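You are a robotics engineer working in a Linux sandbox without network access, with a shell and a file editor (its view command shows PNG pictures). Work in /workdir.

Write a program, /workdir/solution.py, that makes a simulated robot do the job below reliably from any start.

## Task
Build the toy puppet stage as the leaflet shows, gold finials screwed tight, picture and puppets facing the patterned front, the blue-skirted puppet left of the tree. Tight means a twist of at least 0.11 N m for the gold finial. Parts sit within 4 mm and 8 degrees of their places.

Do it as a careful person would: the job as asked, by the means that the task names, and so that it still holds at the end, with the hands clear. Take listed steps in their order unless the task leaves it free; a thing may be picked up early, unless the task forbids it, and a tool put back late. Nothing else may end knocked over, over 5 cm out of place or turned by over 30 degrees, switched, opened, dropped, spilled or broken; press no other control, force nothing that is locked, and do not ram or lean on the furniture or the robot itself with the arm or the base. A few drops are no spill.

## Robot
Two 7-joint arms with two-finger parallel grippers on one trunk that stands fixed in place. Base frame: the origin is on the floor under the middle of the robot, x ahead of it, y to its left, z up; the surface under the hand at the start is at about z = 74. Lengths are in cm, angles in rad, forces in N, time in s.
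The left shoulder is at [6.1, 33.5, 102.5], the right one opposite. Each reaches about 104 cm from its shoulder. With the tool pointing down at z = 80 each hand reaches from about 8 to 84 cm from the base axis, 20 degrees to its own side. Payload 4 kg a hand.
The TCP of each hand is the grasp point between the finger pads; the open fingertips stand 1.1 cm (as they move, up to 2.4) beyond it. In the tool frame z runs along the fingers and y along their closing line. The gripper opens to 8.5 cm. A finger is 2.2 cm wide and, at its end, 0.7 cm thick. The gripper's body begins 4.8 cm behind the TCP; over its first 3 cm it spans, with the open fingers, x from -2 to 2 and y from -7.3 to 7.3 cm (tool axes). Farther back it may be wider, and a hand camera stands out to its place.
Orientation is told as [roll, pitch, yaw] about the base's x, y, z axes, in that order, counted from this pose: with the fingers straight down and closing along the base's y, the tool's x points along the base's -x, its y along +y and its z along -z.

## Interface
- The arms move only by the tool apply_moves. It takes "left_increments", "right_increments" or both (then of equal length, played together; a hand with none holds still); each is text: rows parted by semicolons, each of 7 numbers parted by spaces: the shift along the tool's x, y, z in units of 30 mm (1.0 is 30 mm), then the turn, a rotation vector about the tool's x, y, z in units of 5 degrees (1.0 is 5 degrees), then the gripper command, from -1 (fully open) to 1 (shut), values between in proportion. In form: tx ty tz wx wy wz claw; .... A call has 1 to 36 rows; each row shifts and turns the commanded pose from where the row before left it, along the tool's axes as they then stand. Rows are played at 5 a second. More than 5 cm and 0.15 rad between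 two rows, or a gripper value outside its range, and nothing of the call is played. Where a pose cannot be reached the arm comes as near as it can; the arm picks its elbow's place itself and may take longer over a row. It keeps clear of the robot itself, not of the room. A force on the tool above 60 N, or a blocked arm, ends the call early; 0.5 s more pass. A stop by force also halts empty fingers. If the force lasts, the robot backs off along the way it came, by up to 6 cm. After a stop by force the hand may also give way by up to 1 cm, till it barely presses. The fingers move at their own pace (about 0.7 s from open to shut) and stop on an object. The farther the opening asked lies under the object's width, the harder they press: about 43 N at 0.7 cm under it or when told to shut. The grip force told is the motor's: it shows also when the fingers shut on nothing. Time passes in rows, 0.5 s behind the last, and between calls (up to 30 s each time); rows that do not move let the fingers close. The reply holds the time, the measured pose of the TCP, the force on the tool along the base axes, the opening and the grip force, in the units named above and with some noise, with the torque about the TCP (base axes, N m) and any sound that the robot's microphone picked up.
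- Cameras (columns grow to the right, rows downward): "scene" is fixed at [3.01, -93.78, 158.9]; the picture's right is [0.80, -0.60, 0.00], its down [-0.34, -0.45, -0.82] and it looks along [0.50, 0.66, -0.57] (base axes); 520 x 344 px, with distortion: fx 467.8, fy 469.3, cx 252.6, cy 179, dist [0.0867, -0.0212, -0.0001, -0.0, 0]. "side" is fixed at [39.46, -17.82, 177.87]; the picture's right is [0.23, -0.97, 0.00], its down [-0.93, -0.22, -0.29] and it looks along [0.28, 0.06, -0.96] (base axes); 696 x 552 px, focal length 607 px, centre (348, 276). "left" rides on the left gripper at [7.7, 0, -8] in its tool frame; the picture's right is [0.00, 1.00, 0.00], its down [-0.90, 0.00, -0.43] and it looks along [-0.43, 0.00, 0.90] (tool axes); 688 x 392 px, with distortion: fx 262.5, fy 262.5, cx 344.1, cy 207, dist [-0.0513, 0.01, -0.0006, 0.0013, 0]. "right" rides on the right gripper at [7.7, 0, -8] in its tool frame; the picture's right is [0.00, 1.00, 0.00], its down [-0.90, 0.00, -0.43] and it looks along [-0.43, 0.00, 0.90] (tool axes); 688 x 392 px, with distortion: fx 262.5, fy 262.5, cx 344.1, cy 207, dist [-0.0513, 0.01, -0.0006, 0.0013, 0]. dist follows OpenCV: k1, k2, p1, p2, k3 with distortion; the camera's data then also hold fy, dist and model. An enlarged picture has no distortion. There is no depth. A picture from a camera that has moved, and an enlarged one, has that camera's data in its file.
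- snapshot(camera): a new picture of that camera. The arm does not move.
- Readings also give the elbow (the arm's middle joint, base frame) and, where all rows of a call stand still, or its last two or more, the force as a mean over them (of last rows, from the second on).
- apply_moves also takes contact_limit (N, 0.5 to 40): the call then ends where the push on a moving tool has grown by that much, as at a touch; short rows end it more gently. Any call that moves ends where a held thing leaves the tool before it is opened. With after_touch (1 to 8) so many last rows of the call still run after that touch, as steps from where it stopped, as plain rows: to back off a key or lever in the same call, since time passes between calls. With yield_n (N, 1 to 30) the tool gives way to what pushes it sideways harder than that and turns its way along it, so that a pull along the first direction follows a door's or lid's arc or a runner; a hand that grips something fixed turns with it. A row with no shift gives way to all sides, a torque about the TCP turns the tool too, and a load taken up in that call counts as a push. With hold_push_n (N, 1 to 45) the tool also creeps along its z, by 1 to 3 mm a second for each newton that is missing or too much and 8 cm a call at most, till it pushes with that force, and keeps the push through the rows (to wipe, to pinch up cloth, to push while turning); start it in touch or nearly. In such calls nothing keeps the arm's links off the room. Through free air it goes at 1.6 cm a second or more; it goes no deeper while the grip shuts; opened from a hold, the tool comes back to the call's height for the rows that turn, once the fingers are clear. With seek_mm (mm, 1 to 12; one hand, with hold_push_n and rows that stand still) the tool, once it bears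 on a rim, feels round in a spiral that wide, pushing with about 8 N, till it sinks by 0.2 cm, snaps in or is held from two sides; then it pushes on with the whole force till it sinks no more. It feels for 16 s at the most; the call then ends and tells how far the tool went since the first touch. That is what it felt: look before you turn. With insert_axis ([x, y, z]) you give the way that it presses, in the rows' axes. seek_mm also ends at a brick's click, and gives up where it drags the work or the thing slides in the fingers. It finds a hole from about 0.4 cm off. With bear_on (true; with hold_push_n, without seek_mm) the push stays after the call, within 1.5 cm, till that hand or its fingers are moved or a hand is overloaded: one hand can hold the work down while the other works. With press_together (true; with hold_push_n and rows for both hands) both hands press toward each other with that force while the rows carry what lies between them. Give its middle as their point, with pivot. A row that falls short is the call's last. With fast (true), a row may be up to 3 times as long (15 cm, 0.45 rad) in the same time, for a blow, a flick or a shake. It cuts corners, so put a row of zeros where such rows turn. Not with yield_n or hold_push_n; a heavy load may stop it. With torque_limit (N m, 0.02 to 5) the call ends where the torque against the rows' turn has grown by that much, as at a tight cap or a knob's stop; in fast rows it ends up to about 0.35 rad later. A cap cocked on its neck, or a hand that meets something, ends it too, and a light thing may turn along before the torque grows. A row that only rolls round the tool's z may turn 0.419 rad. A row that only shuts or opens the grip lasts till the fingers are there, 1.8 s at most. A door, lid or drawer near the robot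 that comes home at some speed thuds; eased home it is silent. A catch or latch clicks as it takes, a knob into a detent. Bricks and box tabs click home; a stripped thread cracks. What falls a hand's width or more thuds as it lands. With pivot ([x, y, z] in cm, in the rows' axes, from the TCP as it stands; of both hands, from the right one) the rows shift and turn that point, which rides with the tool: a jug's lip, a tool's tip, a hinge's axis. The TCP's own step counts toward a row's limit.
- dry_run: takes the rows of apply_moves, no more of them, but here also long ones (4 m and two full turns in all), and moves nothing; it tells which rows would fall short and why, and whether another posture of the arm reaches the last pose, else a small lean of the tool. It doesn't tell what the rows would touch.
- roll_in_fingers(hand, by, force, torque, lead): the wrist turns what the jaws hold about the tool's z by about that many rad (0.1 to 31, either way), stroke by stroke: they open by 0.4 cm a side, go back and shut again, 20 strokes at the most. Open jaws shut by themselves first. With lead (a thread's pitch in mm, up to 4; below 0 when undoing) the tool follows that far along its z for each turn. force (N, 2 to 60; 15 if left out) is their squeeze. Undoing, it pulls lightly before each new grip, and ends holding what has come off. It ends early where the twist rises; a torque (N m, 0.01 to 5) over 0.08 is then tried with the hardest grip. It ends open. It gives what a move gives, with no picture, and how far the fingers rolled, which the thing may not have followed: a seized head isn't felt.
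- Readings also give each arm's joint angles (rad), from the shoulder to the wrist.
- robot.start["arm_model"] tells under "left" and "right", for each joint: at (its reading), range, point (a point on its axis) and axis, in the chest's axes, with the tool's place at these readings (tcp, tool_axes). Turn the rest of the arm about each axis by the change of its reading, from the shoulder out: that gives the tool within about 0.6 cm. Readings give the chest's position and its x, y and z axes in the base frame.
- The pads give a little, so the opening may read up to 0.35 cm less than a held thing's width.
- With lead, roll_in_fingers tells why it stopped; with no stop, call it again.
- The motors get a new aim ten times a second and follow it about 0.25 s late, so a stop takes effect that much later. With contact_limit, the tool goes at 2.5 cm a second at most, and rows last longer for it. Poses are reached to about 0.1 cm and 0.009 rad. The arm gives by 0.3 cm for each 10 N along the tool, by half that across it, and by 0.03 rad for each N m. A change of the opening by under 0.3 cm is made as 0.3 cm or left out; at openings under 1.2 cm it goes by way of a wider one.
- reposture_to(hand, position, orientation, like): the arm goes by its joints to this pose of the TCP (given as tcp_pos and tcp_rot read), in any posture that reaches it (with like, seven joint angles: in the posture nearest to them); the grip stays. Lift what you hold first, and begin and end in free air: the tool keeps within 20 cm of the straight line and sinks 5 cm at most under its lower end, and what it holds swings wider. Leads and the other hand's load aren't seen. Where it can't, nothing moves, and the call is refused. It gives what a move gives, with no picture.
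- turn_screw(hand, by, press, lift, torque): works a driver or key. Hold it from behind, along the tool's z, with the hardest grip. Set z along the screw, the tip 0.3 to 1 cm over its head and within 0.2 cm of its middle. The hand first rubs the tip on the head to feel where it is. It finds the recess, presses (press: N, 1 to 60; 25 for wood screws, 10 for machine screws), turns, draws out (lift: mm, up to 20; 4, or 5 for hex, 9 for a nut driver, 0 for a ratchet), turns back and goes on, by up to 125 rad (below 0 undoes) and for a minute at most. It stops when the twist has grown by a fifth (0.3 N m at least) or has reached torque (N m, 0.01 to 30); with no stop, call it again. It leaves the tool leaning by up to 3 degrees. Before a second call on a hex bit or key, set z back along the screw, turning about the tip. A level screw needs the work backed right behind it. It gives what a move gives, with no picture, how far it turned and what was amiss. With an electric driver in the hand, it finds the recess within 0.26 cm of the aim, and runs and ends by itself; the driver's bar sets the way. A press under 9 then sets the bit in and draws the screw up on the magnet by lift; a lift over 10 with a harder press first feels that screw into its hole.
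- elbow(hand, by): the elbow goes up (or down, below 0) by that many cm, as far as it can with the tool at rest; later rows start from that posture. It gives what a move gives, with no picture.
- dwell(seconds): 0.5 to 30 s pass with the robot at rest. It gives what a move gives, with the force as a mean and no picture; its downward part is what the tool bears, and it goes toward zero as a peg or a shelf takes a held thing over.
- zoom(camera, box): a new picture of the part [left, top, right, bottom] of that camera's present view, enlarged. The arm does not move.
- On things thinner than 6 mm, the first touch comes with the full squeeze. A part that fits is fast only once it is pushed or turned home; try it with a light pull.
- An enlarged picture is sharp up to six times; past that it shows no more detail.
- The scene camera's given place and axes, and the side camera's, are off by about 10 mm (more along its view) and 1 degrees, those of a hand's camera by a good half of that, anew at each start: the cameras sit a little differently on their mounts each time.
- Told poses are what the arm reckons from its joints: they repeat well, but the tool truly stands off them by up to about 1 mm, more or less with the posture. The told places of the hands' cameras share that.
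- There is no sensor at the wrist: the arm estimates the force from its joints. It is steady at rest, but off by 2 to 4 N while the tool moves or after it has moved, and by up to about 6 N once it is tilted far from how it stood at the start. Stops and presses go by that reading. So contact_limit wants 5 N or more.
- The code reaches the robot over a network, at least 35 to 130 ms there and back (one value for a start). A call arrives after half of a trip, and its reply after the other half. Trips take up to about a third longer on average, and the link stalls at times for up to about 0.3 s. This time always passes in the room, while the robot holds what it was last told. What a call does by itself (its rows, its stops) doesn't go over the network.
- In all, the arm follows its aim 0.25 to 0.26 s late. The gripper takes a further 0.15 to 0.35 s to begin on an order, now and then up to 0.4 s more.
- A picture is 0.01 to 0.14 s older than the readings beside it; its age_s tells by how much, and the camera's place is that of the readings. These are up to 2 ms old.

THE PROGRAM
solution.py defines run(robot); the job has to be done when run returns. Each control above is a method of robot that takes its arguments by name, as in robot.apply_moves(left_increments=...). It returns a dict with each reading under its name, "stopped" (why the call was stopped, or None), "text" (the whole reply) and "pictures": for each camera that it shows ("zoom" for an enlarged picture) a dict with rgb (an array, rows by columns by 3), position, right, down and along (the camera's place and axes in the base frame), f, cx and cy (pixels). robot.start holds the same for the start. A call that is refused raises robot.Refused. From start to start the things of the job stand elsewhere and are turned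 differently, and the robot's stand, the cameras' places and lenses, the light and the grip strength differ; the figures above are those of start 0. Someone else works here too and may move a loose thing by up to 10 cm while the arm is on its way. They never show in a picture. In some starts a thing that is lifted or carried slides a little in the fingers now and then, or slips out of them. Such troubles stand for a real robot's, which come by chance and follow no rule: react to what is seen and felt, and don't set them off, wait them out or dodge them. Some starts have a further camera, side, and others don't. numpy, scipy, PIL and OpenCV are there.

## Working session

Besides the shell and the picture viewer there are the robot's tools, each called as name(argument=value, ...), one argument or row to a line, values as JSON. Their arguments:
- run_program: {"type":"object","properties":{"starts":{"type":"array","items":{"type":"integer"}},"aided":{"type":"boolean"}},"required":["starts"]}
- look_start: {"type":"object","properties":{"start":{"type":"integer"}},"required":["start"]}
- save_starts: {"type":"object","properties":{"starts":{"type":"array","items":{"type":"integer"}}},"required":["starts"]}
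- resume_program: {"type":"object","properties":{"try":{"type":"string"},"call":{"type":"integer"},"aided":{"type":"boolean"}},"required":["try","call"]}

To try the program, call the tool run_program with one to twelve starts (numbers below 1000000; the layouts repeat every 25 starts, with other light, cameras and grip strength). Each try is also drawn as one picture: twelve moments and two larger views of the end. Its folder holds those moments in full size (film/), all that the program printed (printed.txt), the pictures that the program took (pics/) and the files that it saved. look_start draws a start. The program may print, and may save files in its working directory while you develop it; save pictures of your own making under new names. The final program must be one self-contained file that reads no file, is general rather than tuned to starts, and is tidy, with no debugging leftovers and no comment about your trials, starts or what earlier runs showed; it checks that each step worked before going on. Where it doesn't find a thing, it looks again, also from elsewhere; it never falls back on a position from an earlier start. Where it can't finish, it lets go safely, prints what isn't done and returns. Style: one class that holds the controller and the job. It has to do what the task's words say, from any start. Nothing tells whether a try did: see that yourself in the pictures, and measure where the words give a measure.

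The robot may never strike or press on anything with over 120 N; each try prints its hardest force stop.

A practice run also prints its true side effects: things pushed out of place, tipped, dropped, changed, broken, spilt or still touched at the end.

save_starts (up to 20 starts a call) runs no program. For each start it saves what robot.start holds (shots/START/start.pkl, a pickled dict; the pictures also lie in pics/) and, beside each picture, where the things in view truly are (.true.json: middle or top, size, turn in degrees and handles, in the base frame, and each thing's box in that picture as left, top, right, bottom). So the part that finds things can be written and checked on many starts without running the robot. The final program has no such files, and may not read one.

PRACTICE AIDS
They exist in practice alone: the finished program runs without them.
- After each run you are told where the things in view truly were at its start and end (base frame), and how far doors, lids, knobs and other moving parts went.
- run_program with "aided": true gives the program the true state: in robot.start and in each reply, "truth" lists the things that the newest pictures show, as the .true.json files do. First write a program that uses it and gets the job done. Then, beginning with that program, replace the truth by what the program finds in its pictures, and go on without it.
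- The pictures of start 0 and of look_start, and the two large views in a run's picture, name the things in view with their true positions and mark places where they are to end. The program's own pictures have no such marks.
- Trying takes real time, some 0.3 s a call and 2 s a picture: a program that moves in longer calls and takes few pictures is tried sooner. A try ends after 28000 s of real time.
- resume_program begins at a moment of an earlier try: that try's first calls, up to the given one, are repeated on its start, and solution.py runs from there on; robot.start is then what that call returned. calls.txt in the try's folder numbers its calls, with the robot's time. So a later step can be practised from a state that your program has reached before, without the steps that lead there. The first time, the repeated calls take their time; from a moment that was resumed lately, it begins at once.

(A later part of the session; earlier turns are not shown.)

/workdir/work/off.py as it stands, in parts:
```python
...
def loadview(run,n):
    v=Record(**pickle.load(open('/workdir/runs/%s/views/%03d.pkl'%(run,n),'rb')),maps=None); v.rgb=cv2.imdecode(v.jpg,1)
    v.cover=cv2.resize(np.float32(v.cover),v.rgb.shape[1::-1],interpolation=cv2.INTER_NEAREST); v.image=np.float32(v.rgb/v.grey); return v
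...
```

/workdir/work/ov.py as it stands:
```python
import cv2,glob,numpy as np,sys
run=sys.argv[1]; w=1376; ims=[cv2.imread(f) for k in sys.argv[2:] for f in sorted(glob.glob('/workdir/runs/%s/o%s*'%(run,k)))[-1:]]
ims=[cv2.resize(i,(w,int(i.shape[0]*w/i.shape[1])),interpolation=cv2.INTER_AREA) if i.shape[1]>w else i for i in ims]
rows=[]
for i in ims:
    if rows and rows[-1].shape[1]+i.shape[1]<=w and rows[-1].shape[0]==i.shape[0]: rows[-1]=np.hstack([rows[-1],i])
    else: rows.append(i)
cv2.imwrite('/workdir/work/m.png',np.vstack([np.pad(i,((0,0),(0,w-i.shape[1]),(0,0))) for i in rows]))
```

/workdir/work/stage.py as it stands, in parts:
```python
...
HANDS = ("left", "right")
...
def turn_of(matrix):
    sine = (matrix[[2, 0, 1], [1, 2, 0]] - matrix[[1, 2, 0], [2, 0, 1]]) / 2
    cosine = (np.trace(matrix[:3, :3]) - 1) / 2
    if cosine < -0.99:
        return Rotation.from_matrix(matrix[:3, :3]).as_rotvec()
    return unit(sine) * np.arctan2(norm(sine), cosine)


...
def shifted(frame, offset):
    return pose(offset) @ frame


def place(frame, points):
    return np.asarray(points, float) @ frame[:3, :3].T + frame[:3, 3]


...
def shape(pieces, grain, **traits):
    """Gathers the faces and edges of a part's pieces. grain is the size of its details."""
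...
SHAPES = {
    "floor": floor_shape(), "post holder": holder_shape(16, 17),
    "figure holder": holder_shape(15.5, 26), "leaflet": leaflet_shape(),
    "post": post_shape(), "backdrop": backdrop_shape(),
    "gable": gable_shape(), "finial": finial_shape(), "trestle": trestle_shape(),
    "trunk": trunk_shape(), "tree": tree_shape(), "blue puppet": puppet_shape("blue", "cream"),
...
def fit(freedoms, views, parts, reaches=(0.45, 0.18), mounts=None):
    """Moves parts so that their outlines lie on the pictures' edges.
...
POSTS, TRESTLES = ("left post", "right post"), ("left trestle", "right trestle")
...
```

View /workdir/work/m.png

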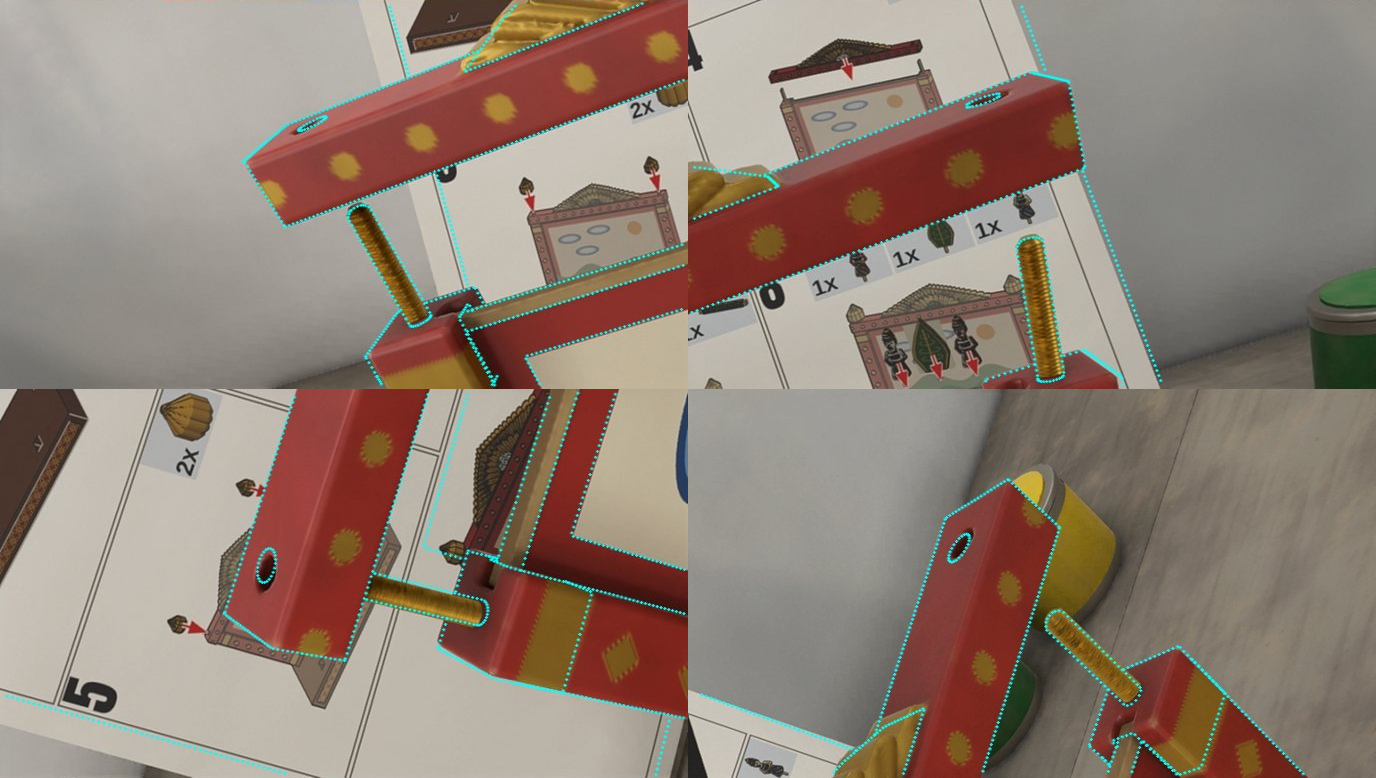

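```bash
cd /workdir/runs; grep -h "check .* off" 021_start*/printed.txt | cut -c1-150; cd ../work; cat > t.py <<'E'
from off import *
for run in('021_start0','021_start1','021_start3'):
    for f in sorted(glob.glob('../runs/%s/c*.pkl'%run))[2:]:
        c=Record(**pickle.load(open(f,'rb'))); F=inv(c.parts['floor'].pose)
        print(f[-34:].ljust(35),*[place(F@c.parts[n].pose,[(0,0,0),(0,0,15)])[:,:2].round(2).tolist() for n in POSTS])
    print([ (t['name'],t['centre'],t.get('size')) for t in c.truth if 'post' in t['name'] or 'gable' in t['name'] or 'backdrop' in t['name']])
E
python t.py
```

```text
 82  109.3   check right post off (array([ 0.01, -0.03,  0.14]), array([-0.1,  0.3, -2.1]))
118  155.8   check left post off (array([-0.04, -0.  ,  0.02]), array([-0.1,  0. ,  0.1]))
182  235.0   check backdrop off (array([-0.03, -0.06,  0.06]), array([ 0.1, -0.3,  0.4]))
233  298.8   check gable off (array([-0.01,  0.05,  0.08]), array([-0.1,  0.2,  0.1]))
 85  120.9   check right post off (array([0.02, 0.04, 0.13]), array([ 0.1,  0.3, -3.5]))
123  171.6   check left post off (array([0.03, 0.01, 0.07]), array([0.2, 0. , 0.3]))
181  239.5   check backdrop off (array([ 0.01, -0.07,  0.  ]), array([ 0.1, -0.1,  0.4]))
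 83  108.0   check right post off (array([0.02, 0.07, 0.16]), array([0.1, 0.2, 1.6]))
118  156.7   check left post off (array([-0.04, -0.01,  0.11]), array([0. , 0.1, 0.1]))
105  167.3   check right post off (array([ 0.07, -0.03,  0.02]), array([ 0.1, -0.2, -6.2]))
141  213.7   check left post off (array([-0.04,  0.01,  0.06]), array([-0.1,  0.1,  0.5]))
198  291.3   check backdrop off (array([ 0.05, -0.09,  0.01]), array([ 0.1, -0.1,  0. ]))
260  361.7   check gable off (array([0.06, 0.03, 0.09]), array([-0. ,  0.4,  0.5]))
299  418.6   check right finial off (array([-0.11, -0.04,  0.42]), array([-0.8,  0.3, -0. ]))
1_start0/c118_install_backdrop.pkl  [[4.24, 12.5], [4.24, 12.49]] [[4.2, -12.5], [4.2, -12.5]]
/021_start0/c182_install_gable.pkl  [[4.19, 12.46], [4.05, 12.55]] [[4.25, -12.62], [4.26, -12.69]]
art0/c233_install_right_finial.pkl  [[4.28, 12.54], [4.2, 12.57]] [[4.29, -12.56], [4.14, -12.58]]
[('grooved stage post', [73.7, 0.6, 84.4], [2.0, 2.0, 19.5]), ('grooved stage post', [69.7, -24.1, 84.4], [2.0, 2.0, 19.5]), ('painted backdrop', [71.7, -11.7, 83.8], [24.1, 0.5, 14.8]), ('carved gable', [71.7, -11.7, 94.1], [27.4, 2.0, 5.4])]
1_start1/c123_install_backdrop.pkl  [[4.17, 12.49], [4.16, 12.53]] [[4.2, -12.5], [4.2, -12.5]]
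/021_start1/c181_install_gable.pkl  [[4.2, 12.48], [4.16, 12.55]] [[4.26, -12.6], [4.28, -12.64]]
[('grooved stage post', [73.7, 0.6, 84.4], [2.0, 2.0, 19.5]), ('grooved stage post', [69.7, -24.1, 84.4], [2.0, 2.0, 19.5]), ('painted backdrop', [71.7, -11.7, 83.8], [24.1, 0.5, 14.8]), ('carved gable', [56.1, -4.7, 76.7], [27.4, 2.0, 5.4]), ('post holder', [75.9, 15.5, 75.1], [17.0, 16.0, 2.2])]
1_start3/c141_install_backdrop.pkl  [[4.24, 12.49], [4.21, 12.47]] [[4.2, -12.5], [4.2, -12.5]]
/021_start3/c198_install_gable.pkl  [[4.25, 12.45], [4.25, 12.53]] [[4.25, -12.61], [4.29, -12.72]]
art3/c260_install_right_finial.pkl  [[4.26, 12.53], [4.17, 12.61]] [[4.32, -12.54], [4.27, -12.56]]
start3/c299_screw_right_finial.pkl  [[4.2, 12.5], [4.2, 12.5]] [[4.13, -12.49], [4.06, -12.54]]
[('grooved stage post', [73.8, 0.7, 84.5], [2.0, 2.0, 19.5]), ('grooved stage post', [69.7, -24.1, 84.5], [2.0, 2.0, 19.5]), ('painted backdrop', [71.8, -11.6, 83.8], [24.1, 0.5, 14.8]), ('carved gable', [71.7, -11.7, 94.1], [27.4, 2.0, 5.4]), ('post holder', [76.1, 22.6, 75.1], [17.0, 16.0, 2.2])]
```

```bash
cd /workdir/work; cat > t.py <<'E'
from off import *
for run,s in(('021_start0',0),('021_start1',1),('021_start3',3),('021_start2',2)):
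    f=sorted(glob.glob('../runs/%s/c*.pkl'%run))[0]; n0=int(f.split('/c')[-1][:3]); c=Record(**pickle.load(open(f,'rb')))
    ns=[int(x[-7:-4]) for x in sorted(glob.glob('../runs/%s/views/[0-9]*'%run))]; ns=[n for n in ns if n<=n0][-14:]
    print(run,'mounts',[(h,c.mounts[h][:3,3].round(2),np.degrees(turn_of(c.mounts[h])).round(2)) for h in HANDS],'table %.2f'%c.table)
    V=[loadview(run,n) for n in ns]; P=[p for p in c.parts.values() if p.pose is not None]
    for p in P: p.form=SHAPES[p.kind]; p.pose=shifted(p.pose,(74-c.table)*Z)
    fr=[]
    for p in P:
        if p.base is None: fr.append(([q for q in P if p.name in(q.name,q.base)],p.pose,(.5,.5,.01,.001,.001,.02)))
    fr=[x for x in fr if x[0][0].name!='leaflet']
    m={h:np.eye(4) for h in HANDS}; fit(fr,V,P,(.5,.3,.15),m)
    print('   correction',[(h,m[h][:3,3].round(2),np.degrees(turn_of(m[h])).round(2)) for h in HANDS])
E
python t.py; python ov.py 021_start1 026 027 028 029 2>/dev/null; ls ../runs/021_start1/o0[0-3]*
```

```text
021_start0 mounts [('left', array([-0.05, -0.05,  0.54]), array([ 0.02, -0.04, -0.28])), ('right', array([ 0.33, -0.13, -1.02]), array([-0.1 ,  0.13,  0.16]))] table 73.93
   correction [('left', array([ 0.07,  0.39, -0.1 ]), array([ 0.34,  0.01, -0.  ])), ('right', array([ 0.02,  0.1 , -0.16]), array([ 0.05, -0.15, -0.09]))]
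021_start1 mounts [('left', array([0.11, 0.19, 0.63]), array([0.02, 0.04, 1.01])), ('right', array([ 0.22,  0.21, -0.57]), array([-0.44, -0.09, -0.17]))] table 73.90
   correction [('left', array([ 0.1 ,  0.32, -0.06]), array([ 0.14, -0.14,  0.02])), ('right', array([-0.07,  0.13, -0.14]), array([ 0.02,  0.02, -0.02]))]
021_start3 mounts [('left', array([ 0.06,  0.11, -0.65]), array([0.13, 0.58, 0.14])), ('right', array([ 0.13,  0.49, -0.52]), array([0.55, 0.52, 0.29]))] table 74.02
   correction [('left', array([ 0.15,  0.14, -0.08]), array([ 0.12, -0.01,  0.05])), ('right', array([-0.17, -0.24, -0.06]), array([-0.25, -0.06,  0.  ]))]
021_start2 mounts [('left', array([ 0.4 , -0.49,  0.02]), array([ 0.01, -0.21,  0.65])), ('right', array([-0.3 ,  0.12, -0.71]), array([-0.06, -0.07,  0.19]))] table 73.92
   correction [('left', array([ 0.16,  0.28, -0.19]), array([ 0.23, -0.08, -0.1 ])), ('right', array([-0.23,  0.15, -0.03]), array([ 0.06,  0.11, -0.11]))]
../runs/021_start1/o006_search_floor.jpg
../runs/021_start1/o027_calibrate_floor.jpg
../runs/021_start1/o033_search_leaflet.jpg
../runs/021_start1/o035_search_figure_holder.jpg
../runs/021_start1/o037_search_post_holder.jpg
../runs/021_start1/o039_search_gable.jpg
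```

```bash
cd /workdir/work; python - <<'PY'
import cv2,numpy as np,glob
im=cv2.imread(glob.glob('../runs/021_start0/o148*')[0]); H,W=im.shape[:2]; print(H,W); h,w=388,688
t=[im[r*(H//(H//h)):(r+1)*(H//(H//h)),c*w:(c+1)*w] for r in range(H//h) for c in range(3)]; t=[x for x in t if x.max()>20]
if len(t)%2: t.append(t[0]*0)
cv2.imwrite('m.png',np.vstack([np.hstack(t[i:i+2]) for i in range(0,len(t),2)]))
PY
grep -n "^14[0-9] " ../runs/021_start0/printed.txt | cut -c1-160
```

```text
1167 2064
131:145  198.3     watch left az 120 el 29 d 29
132:148  198.3     trial/<genexpr> backdrop 1.29 fit 0.64 at [ 0.04  0.04 -0.13] [-0. -0. -0.]
133:148  198.3     trial/<genexpr> backdrop 1.31 fit 0.64 at [ 0.04  0.05 -0.14] [-0. -0. -0.]
134:148  198.3     fit/measure backdrop: fit 0.67 seen 531 moved [ 0.03  0.   -0.11] [-0.1 -0.  -0.2] err [ 0.08 -0.2  -0.09] yaw -0 tilt 2/2
135:148  198.3     fit/measure floor: fit 0.84 seen 73 moved [ 0.04 -0.03 -0.1 ] [ 0.   0.1 -0.1] err [ 0.02 -0.17 -0.16] yaw -1 tilt 0/0
136:148  198.3     fit/measure left post: fit 0.69 seen 132 moved [ 0.09 -0.02 -0.09] [-0.3  0.1 -0.5] err [ 0.17 -0.12 -0.11] yaw -0 tilt 0/0
137:148  198.3     fit/measure right post: fit 0.74 seen 185 moved [ 0.03 -0.15 -0.1 ] [ 0.5 -0.   0.4] err [-0.   -0.21 -0.12] yaw -0 tilt 1/0
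138:148  198.3    measure right backdrop tips-mouths [[-0.02, 0.06, 0.46], [0.07, 0.31, 1.28]] part [ 4.23  0.13 15.88] [-2.  -0.1  0.2] force [-1.4, -1.2, 0.8]
```

View /workdir/work/m.png

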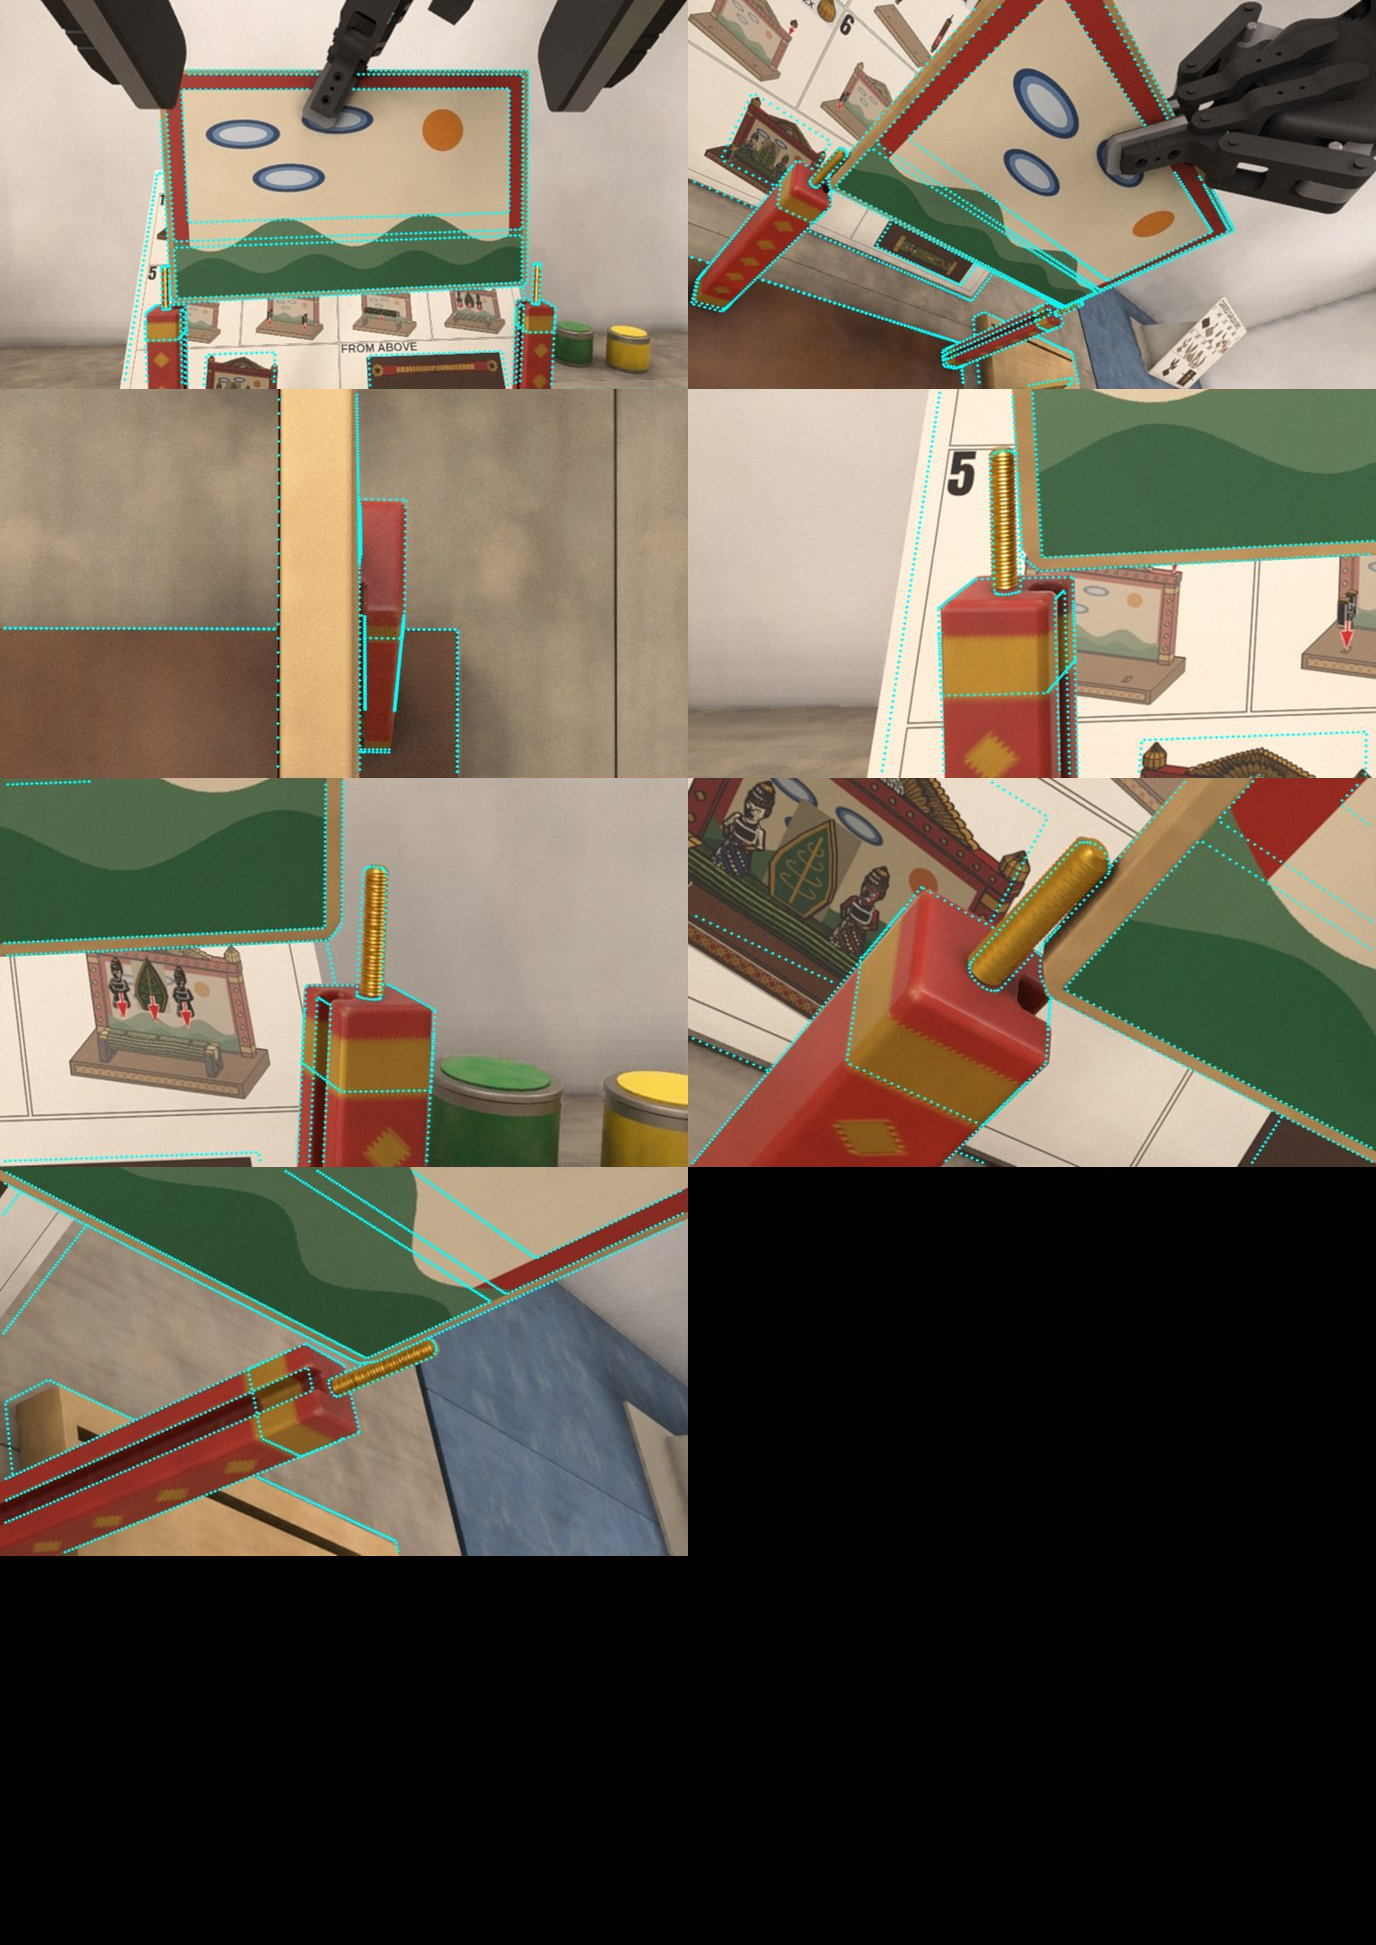

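```bash
cd /workdir/work; python ov.py 021_start2 121; cp m.png m1.png; python ov.py 021_start0 121 124; python -c "
import cv2,numpy as np; cv2.imwrite('m.png',np.vstack([cv2.imread('m1.png'),cv2.imread('m.png')]))"; grep -h "fit/spot\|guesses" ../runs/021_start*/printed.txt | grep -v "|" | cut -c1-150
```

```text
 46   71.6    fit/spot post holder: fit 0.51 seen 50 moved [-0.15 -0.17  0.  ] [ 0.  -0.1 -0.1] err [ 0.55 -0.21 -0.08] yaw -1 tilt 0/0
 46   71.6    fit/spot right post: fit 0.77 seen 86 moved [-0.03 -0.19  0.01] [ 0.1  0.1 -1.1] err [ 0.15 -0.24 -0.03] yaw -2 tilt 0/0
 49   73.7    fit/spot post holder: fit 0.46 seen 47 moved [0.02 0.06 0.  ] [ 0.  -0.   0.1] err [ 0.57 -0.15 -0.08] yaw -1 tilt 0/0
 49   73.7    fit/spot right post: fit 0.78 seen 85 moved [0.09 0.07 0.  ] [-0.1  0.4 -0.3] err [ 0.24 -0.16 -0.03] yaw -2 tilt 0/0
 86  118.4    fit/spot post holder: fit 0.87 seen 79 moved [-0.41  0.06  0.03] [-0.1  0.1 -0.2] err [ 0.15 -0.09 -0.05] yaw -1 tilt 0/0
 86  118.4    fit/spot left post: fit 0.60 seen 43 moved [-0.06  0.09  0.02] [-0.3  1.1  0.2] err [-0.04 -0.1   0.03] yaw -0 tilt 1/0
 89  120.4    fit/spot post holder: fit 0.87 seen 62 moved [-0.05  0.04  0.02] [-0.1 -0.  -0.1] err [ 0.11 -0.05 -0.04] yaw -1 tilt 0/0
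 89  120.4    fit/spot left post: fit 0.57 seen 37 moved [ 0.07  0.04 -0.01] [-0.  -0.3  0.1] err [ 0.03 -0.06  0.02] yaw -0 tilt 1/0
121  161.0    fit/spot figure holder: fit 0.81 seen 101 moved [-0.11  0.62  0.01] [-0.3  0.2  0.8] err [ 0.16  0.26 -0.08] yaw -1 tilt 1/0
121  161.0    fit/spot backdrop: fit 0.59 seen 305 moved [-0.13  0.74 -0.01] [-0.4  0.   1. ] err [ 0.06  0.3  -0.11] yaw -1 tilt 1/0
124  163.1    fit/spot figure holder: fit 0.80 seen 114 moved [-0.09  0.    0.01] [-0.3  0.1  0.1] err [ 0.07  0.26 -0.06] yaw -1 tilt 1/0
124  163.1    fit/spot backdrop: fit 0.73 seen 53 moved [-0.09  0.05  0.  ] [-0.3  0.4  0.1] err [-0.03  0.36 -0.1 ] yaw -1 tilt 1/0
185  245.3    guesses gable 1.48 0.80 (54.9 -4.2 171)
185  245.3    fit/spot gable: fit 0.80 seen 92 moved [-0.   -0.01  0.01] [ 0.  0. -0.] err [ 0.01 -0.09 -0.08] yaw 0 tilt 0/0
187  247.4    guesses gable 1.53 0.81 (54.9 -4.2 171)
187  247.4    fit/spot gable: fit 0.81 seen 86 moved [-0.   -0.01  0.01] [ 0. -0. -0.] err [ 0.   -0.07 -0.06] yaw 0 tilt 0/0
237  315.1    guesses right finial 1.33 0.61 (60.2 14.9 -77)
237  315.1    fit/spot right finial: fit 0.55 seen 9 moved [ 0.03  0.08 -0.03] [ 0. -0. -2.] err [ 0.09  0.26 -0.2 ] yaw -67 tilt 0/0
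239  318.6    guesses right finial 1.34 0.67 (60.4 14.8 -127)
239  318.6    fit/spot right finial: fit 0.65 seen 9 moved [ 0.05  0.01 -0.04] [ 0.  -0.  -2.2] err [ 0.39  0.08 -0.27] yaw 63 tilt 0/0
 48   76.4    fit/spot post holder: fit 0.68 seen 48 moved [-0.14  0.06  0.01] [ 0.1  0.1 -0. ] err [ 0.51 -0.2  -0.11] yaw -0 tilt 0/0
 48   76.4    fit/spot right post: fit 0.79 seen 88 moved [ 0.03 -0.04  0.03] [ 0.1  0.1 -0.9] err [ 0.2  -0.12 -0.05] yaw -1 tilt 0/0
 51   78.5    fit/spot post holder: fit 0.67 seen 47 moved [-0.06 -0.    0.02] [ 0.   0.1 -0.1] err [ 0.46 -0.21 -0.09] yaw -0 tilt 0/0
 51   78.5    fit/spot right post: fit 0.80 seen 86 moved [ 0.   -0.06  0.03] [ 0.1  0.3 -0.6] err [ 0.21 -0.18 -0.02] yaw -2 tilt 0/0
 88  126.6    fit/spot post holder: fit 0.88 seen 78 moved [-0.25  0.31  0.02] [0.  0.  0.1] err [ 0.2   0.11 -0.07] yaw -0 tilt 0/0
 88  126.6    fit/spot left post: fit 0.63 seen 44 moved [-0.03  0.21  0.01] [0.3 0.8 0.3] err [-0.04  0.18 -0.04] yaw -0 tilt 1/0
 91  128.6    fit/spot post holder: fit 0.88 seen 61 moved [-0.04  0.01  0.01] [-0.  0. -0.] err [ 0.16  0.12 -0.06] yaw -0 tilt 0/0
 91  128.6    fit/spot left post: fit 0.55 seen 38 moved [ 0.02 -0.03 -0.02] [-0.1  0.1  0.2] err [-0.02  0.15 -0.07] yaw 0 tilt 1/0
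126  175.3    fit/spot figure holder: fit 0.83 seen 115 moved [-0.07  0.71  0.01] [-0.4  0.2  0. ] err [ 0.08  0.36 -0.11] yaw -1 tilt 0/0
126  175.3    fit/spot backdrop: fit 0.80 seen 83 moved [-0.08  0.73 -0.01] [-0.3  0.   0.3] err [ 0.02  0.28 -0.14] yaw -1 tilt 0/0
129  177.7    fit/spot figure holder: fit 0.85 seen 110 moved [-0.06 -0.01  0.01] [-0.4  0.1 -0. ] err [ 0.02  0.35 -0.09] yaw -1 tilt 1/0
129  177.7    fit/spot backdrop: fit 0.80 seen 72 moved [-0.05  0.02  0.01] [-0.4  0.1 -0. ] err [-0.03  0.31 -0.13] yaw -1 tilt 1/0
184  250.3    guesses gable 1.62 0.85 (56.1 -4.7 164)
184  250.3    fit/spot gable: fit 0.85 seen 92 moved [0.   0.   0.01] [-0. -0. -0.] err [-0.03 -0.03 -0.11] yaw 0 tilt 0/0
186  252.4    guesses gable 1.58 0.83 (56.1 -4.7 164)
186  252.4    fit/spot gable: fit 0.83 seen 87 moved [-0.   -0.    0.01] [ 0. -0. -0.] err [-0.02 -0.05 -0.08] yaw 0 tilt 0/0
 45   64.8    fit/spot post holder: fit 0.62 seen 50 moved [-0.14 -0.04  0.02] [ 0.1  0.1 -0.1] err [ 0.45 -0.18 -0.08] yaw -0 tilt 0/0
 45   64.8    fit/spot right post: fit 0.78 seen 88 moved [ 0.05 -0.11 -0.  ] [ 0.1  0.2 -0.7] err [ 0.23 -0.15 -0.07] yaw -1 tilt 0/0
 48   67.0    fit/spot post holder: fit 0.69 seen 47 moved [-0.04  0.03  0.02] [ 0.   0.1 -0.1] err [ 0.41 -0.15 -0.06] yaw -1 tilt 0/0
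 48   67.0    fit/spot right post: fit 0.80 seen 85 moved [0.05 0.   0.07] [ 0.1  0.3 -0.4] err [ 0.28 -0.15  0.  ] yaw -2 tilt 1/0
 86  114.1    fit/spot post holder: fit 0.88 seen 79 moved [-0.35  0.19  0.02] [-0.   0.1 -0.1] err [ 0.06  0.04 -0.04] yaw -1 tilt 0/0
 86  114.1    fit/spot left post: fit 0.65 seen 43 moved [-0.05  0.12  0.02] [-0.1  0.8  0. ] err [-0.02  0.02  0.01] yaw -1 tilt 1/0
 89  116.3    fit/spot post holder: fit 0.88 seen 63 moved [-0.02  0.02  0.01] [-0.1 -0.  -0.1] err [ 0.04  0.06 -0.02] yaw -1 tilt 0/0
 89  116.3    fit/spot left post: fit 0.62 seen 35 moved [ 0.07 -0.   -0.  ] [-0.3 -0.4  0.1] err [0.05 0.02 0.01] yaw -0 tilt 1/0
121  162.0    fit/spot figure holder: fit 0.73 seen 112 moved [-0.18  0.9  -0.01] [-0.2  0.3  0.6] err [ 0.11  0.38 -0.11] yaw -1 tilt 0/0
121  162.0    fit/spot backdrop: fit 0.29 seen 303 moved [ 0.18  0.96 -0.03] [ 0.1  1.6 -2. ] err [ 0.37  0.38 -0.13] yaw -3 tilt 2/0
 51  104.0    fit/spot post holder: fit 0.51 seen 52 moved [-0.17 -0.33 -0.02] [ 0.1 -0.1 -0.1] err [ 0.21 -0.07 -0.01] yaw -0 tilt 0/0
 51  104.0    fit/spot right post: fit 0.75 seen 85 moved [-0.05 -0.31 -0.02] [ 0.   0.1 -0.6] err [-0.19 -0.19  0.04] yaw -1 tilt 0/0
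 54  106.3    fit/spot post holder: fit 0.50 seen 47 moved [ 0.01 -0.01 -0.02] [ 0.  0. -0.] err [ 0.22 -0.08 -0.03] yaw -0 tilt 0/0
 54  106.3    fit/spot right post: fit 0.75 seen 91 moved [ 0.11  0.01 -0.01] [-0.1  0.2 -0.6] err [-0.09 -0.18  0.03] yaw -1 tilt 0/0
108  174.5    fit/spot post holder: fit 0.87 seen 78 moved [-0.38  0.01  0.04] [-0.1  0.1  0. ] err [-0.16 -0.07  0.01] yaw -0 tilt 0/0
108  174.5    fit/spot left post: fit 0.57 seen 43 moved [-0.08  0.12  0.04] [-0.6  1.3  0.3] err [-0.44 -0.12  0.09] yaw 0 tilt 1/0
111  176.7    fit/spot post holder: fit 0.86 seen 61 moved [-0.03  0.01  0.02] [-0.1 -0.  -0. ] err [-0.19 -0.06  0.03] yaw -0 tilt 0/0
111  176.7    fit/spot left post: fit 0.54 seen 40 moved [ 0.05  0.03 -0.01] [-0.1  0.   0.1] err [-0.38 -0.09  0.08] yaw 0 tilt 1/0
144  219.3    fit/spot figure holder: fit 0.85 seen 60 moved [-0.19  0.57  0.01] [-0.1  0.1 -0.5] err [-0.2   0.26  0.02] yaw -1 tilt 0/0
144  219.3    fit/spot backdrop: fit 0.70 seen 218 moved [-0.17  0.46  0.  ] [0.2 0.3 0.1] err [-0.13  0.21  0.  ] yaw -0 tilt 0/0
147  221.6    fit/spot figure holder: fit 0.83 seen 78 moved [ 0.05  0.07 -0.  ] [-0.2  0.1  0.5] err [-0.15  0.33  0.02] yaw -1 tilt 1/0
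147  221.6    fit/spot backdrop: fit 0.68 seen 209 moved [ 0.02  0.05 -0.02] [ 0.2 -0.2 -0. ] err [-0.11  0.26 -0.01] yaw -0 tilt 0/0
202  300.5    guesses gable 1.67 0.80 (59.4 0.5 153)
202  300.5    fit/spot gable: fit 0.81 seen 77 moved [ 0.    0.01 -0.01] [-0.  0.  0.] err [-0.23  0.2   0.  ] yaw 0 tilt 0/0
204  302.7    guesses gable 1.57 0.80 (59.4 0.5 153)
204  302.7    fit/spot gable: fit 0.80 seen 69 moved [ 0.    0.01 -0.  ] [-0.  0. -0.] err [-0.19  0.19 -0.01] yaw -0 tilt 0/0
263  374.1    guesses right finial 1.44 0.65 (57.0 13.2 -110)
263  374.1    fit/spot right finial: fit 0.58 seen 9 moved [ 0.02 -0.   -0.03] [-0.  -0.  -1.6] err [-0.12  0.09 -0.1 ] yaw -75 tilt 0/0
265  377.8    guesses right finial 1.43 0.67 (56.8 13.1 -126)
265  377.8    fit/spot right finial: fit 0.60 seen 9 moved [ 0.   -0.   -0.03] [-0.   0.   0.9] err [-0.26  0.01 -0.17] yaw -88 tilt 0/0
302  422.0    fit/spot floor: fit 0.79 seen 117 moved [0.04 0.42 0.02] [ 0.1 -0.  -0.2] err [-0.3   0.04 -0.18] yaw -0 tilt 1/0
302  422.0    fit/spot right finial: fit 0.58 seen 16 moved [ 0.03  0.24 -0.02] [ 0.2 -0.1 -0.2] err [-0.09  0.11 -0.23] yaw 3 tilt 0/0
305  424.3    fit/spot floor: fit 0.79 seen 103 moved [0.05 0.04 0.03] [ 0.1  0.  -0. ] err [-0.25  0.09 -0.15] yaw -0 tilt 1/0
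305  424.3    fit/spot right finial: fit 0.59 seen 13 moved [ 0.12 -0.03  0.02] [ 0.1  0.1 -0. ] err [ 0.03  0.08 -0.21] yaw 3 tilt 0/0
```

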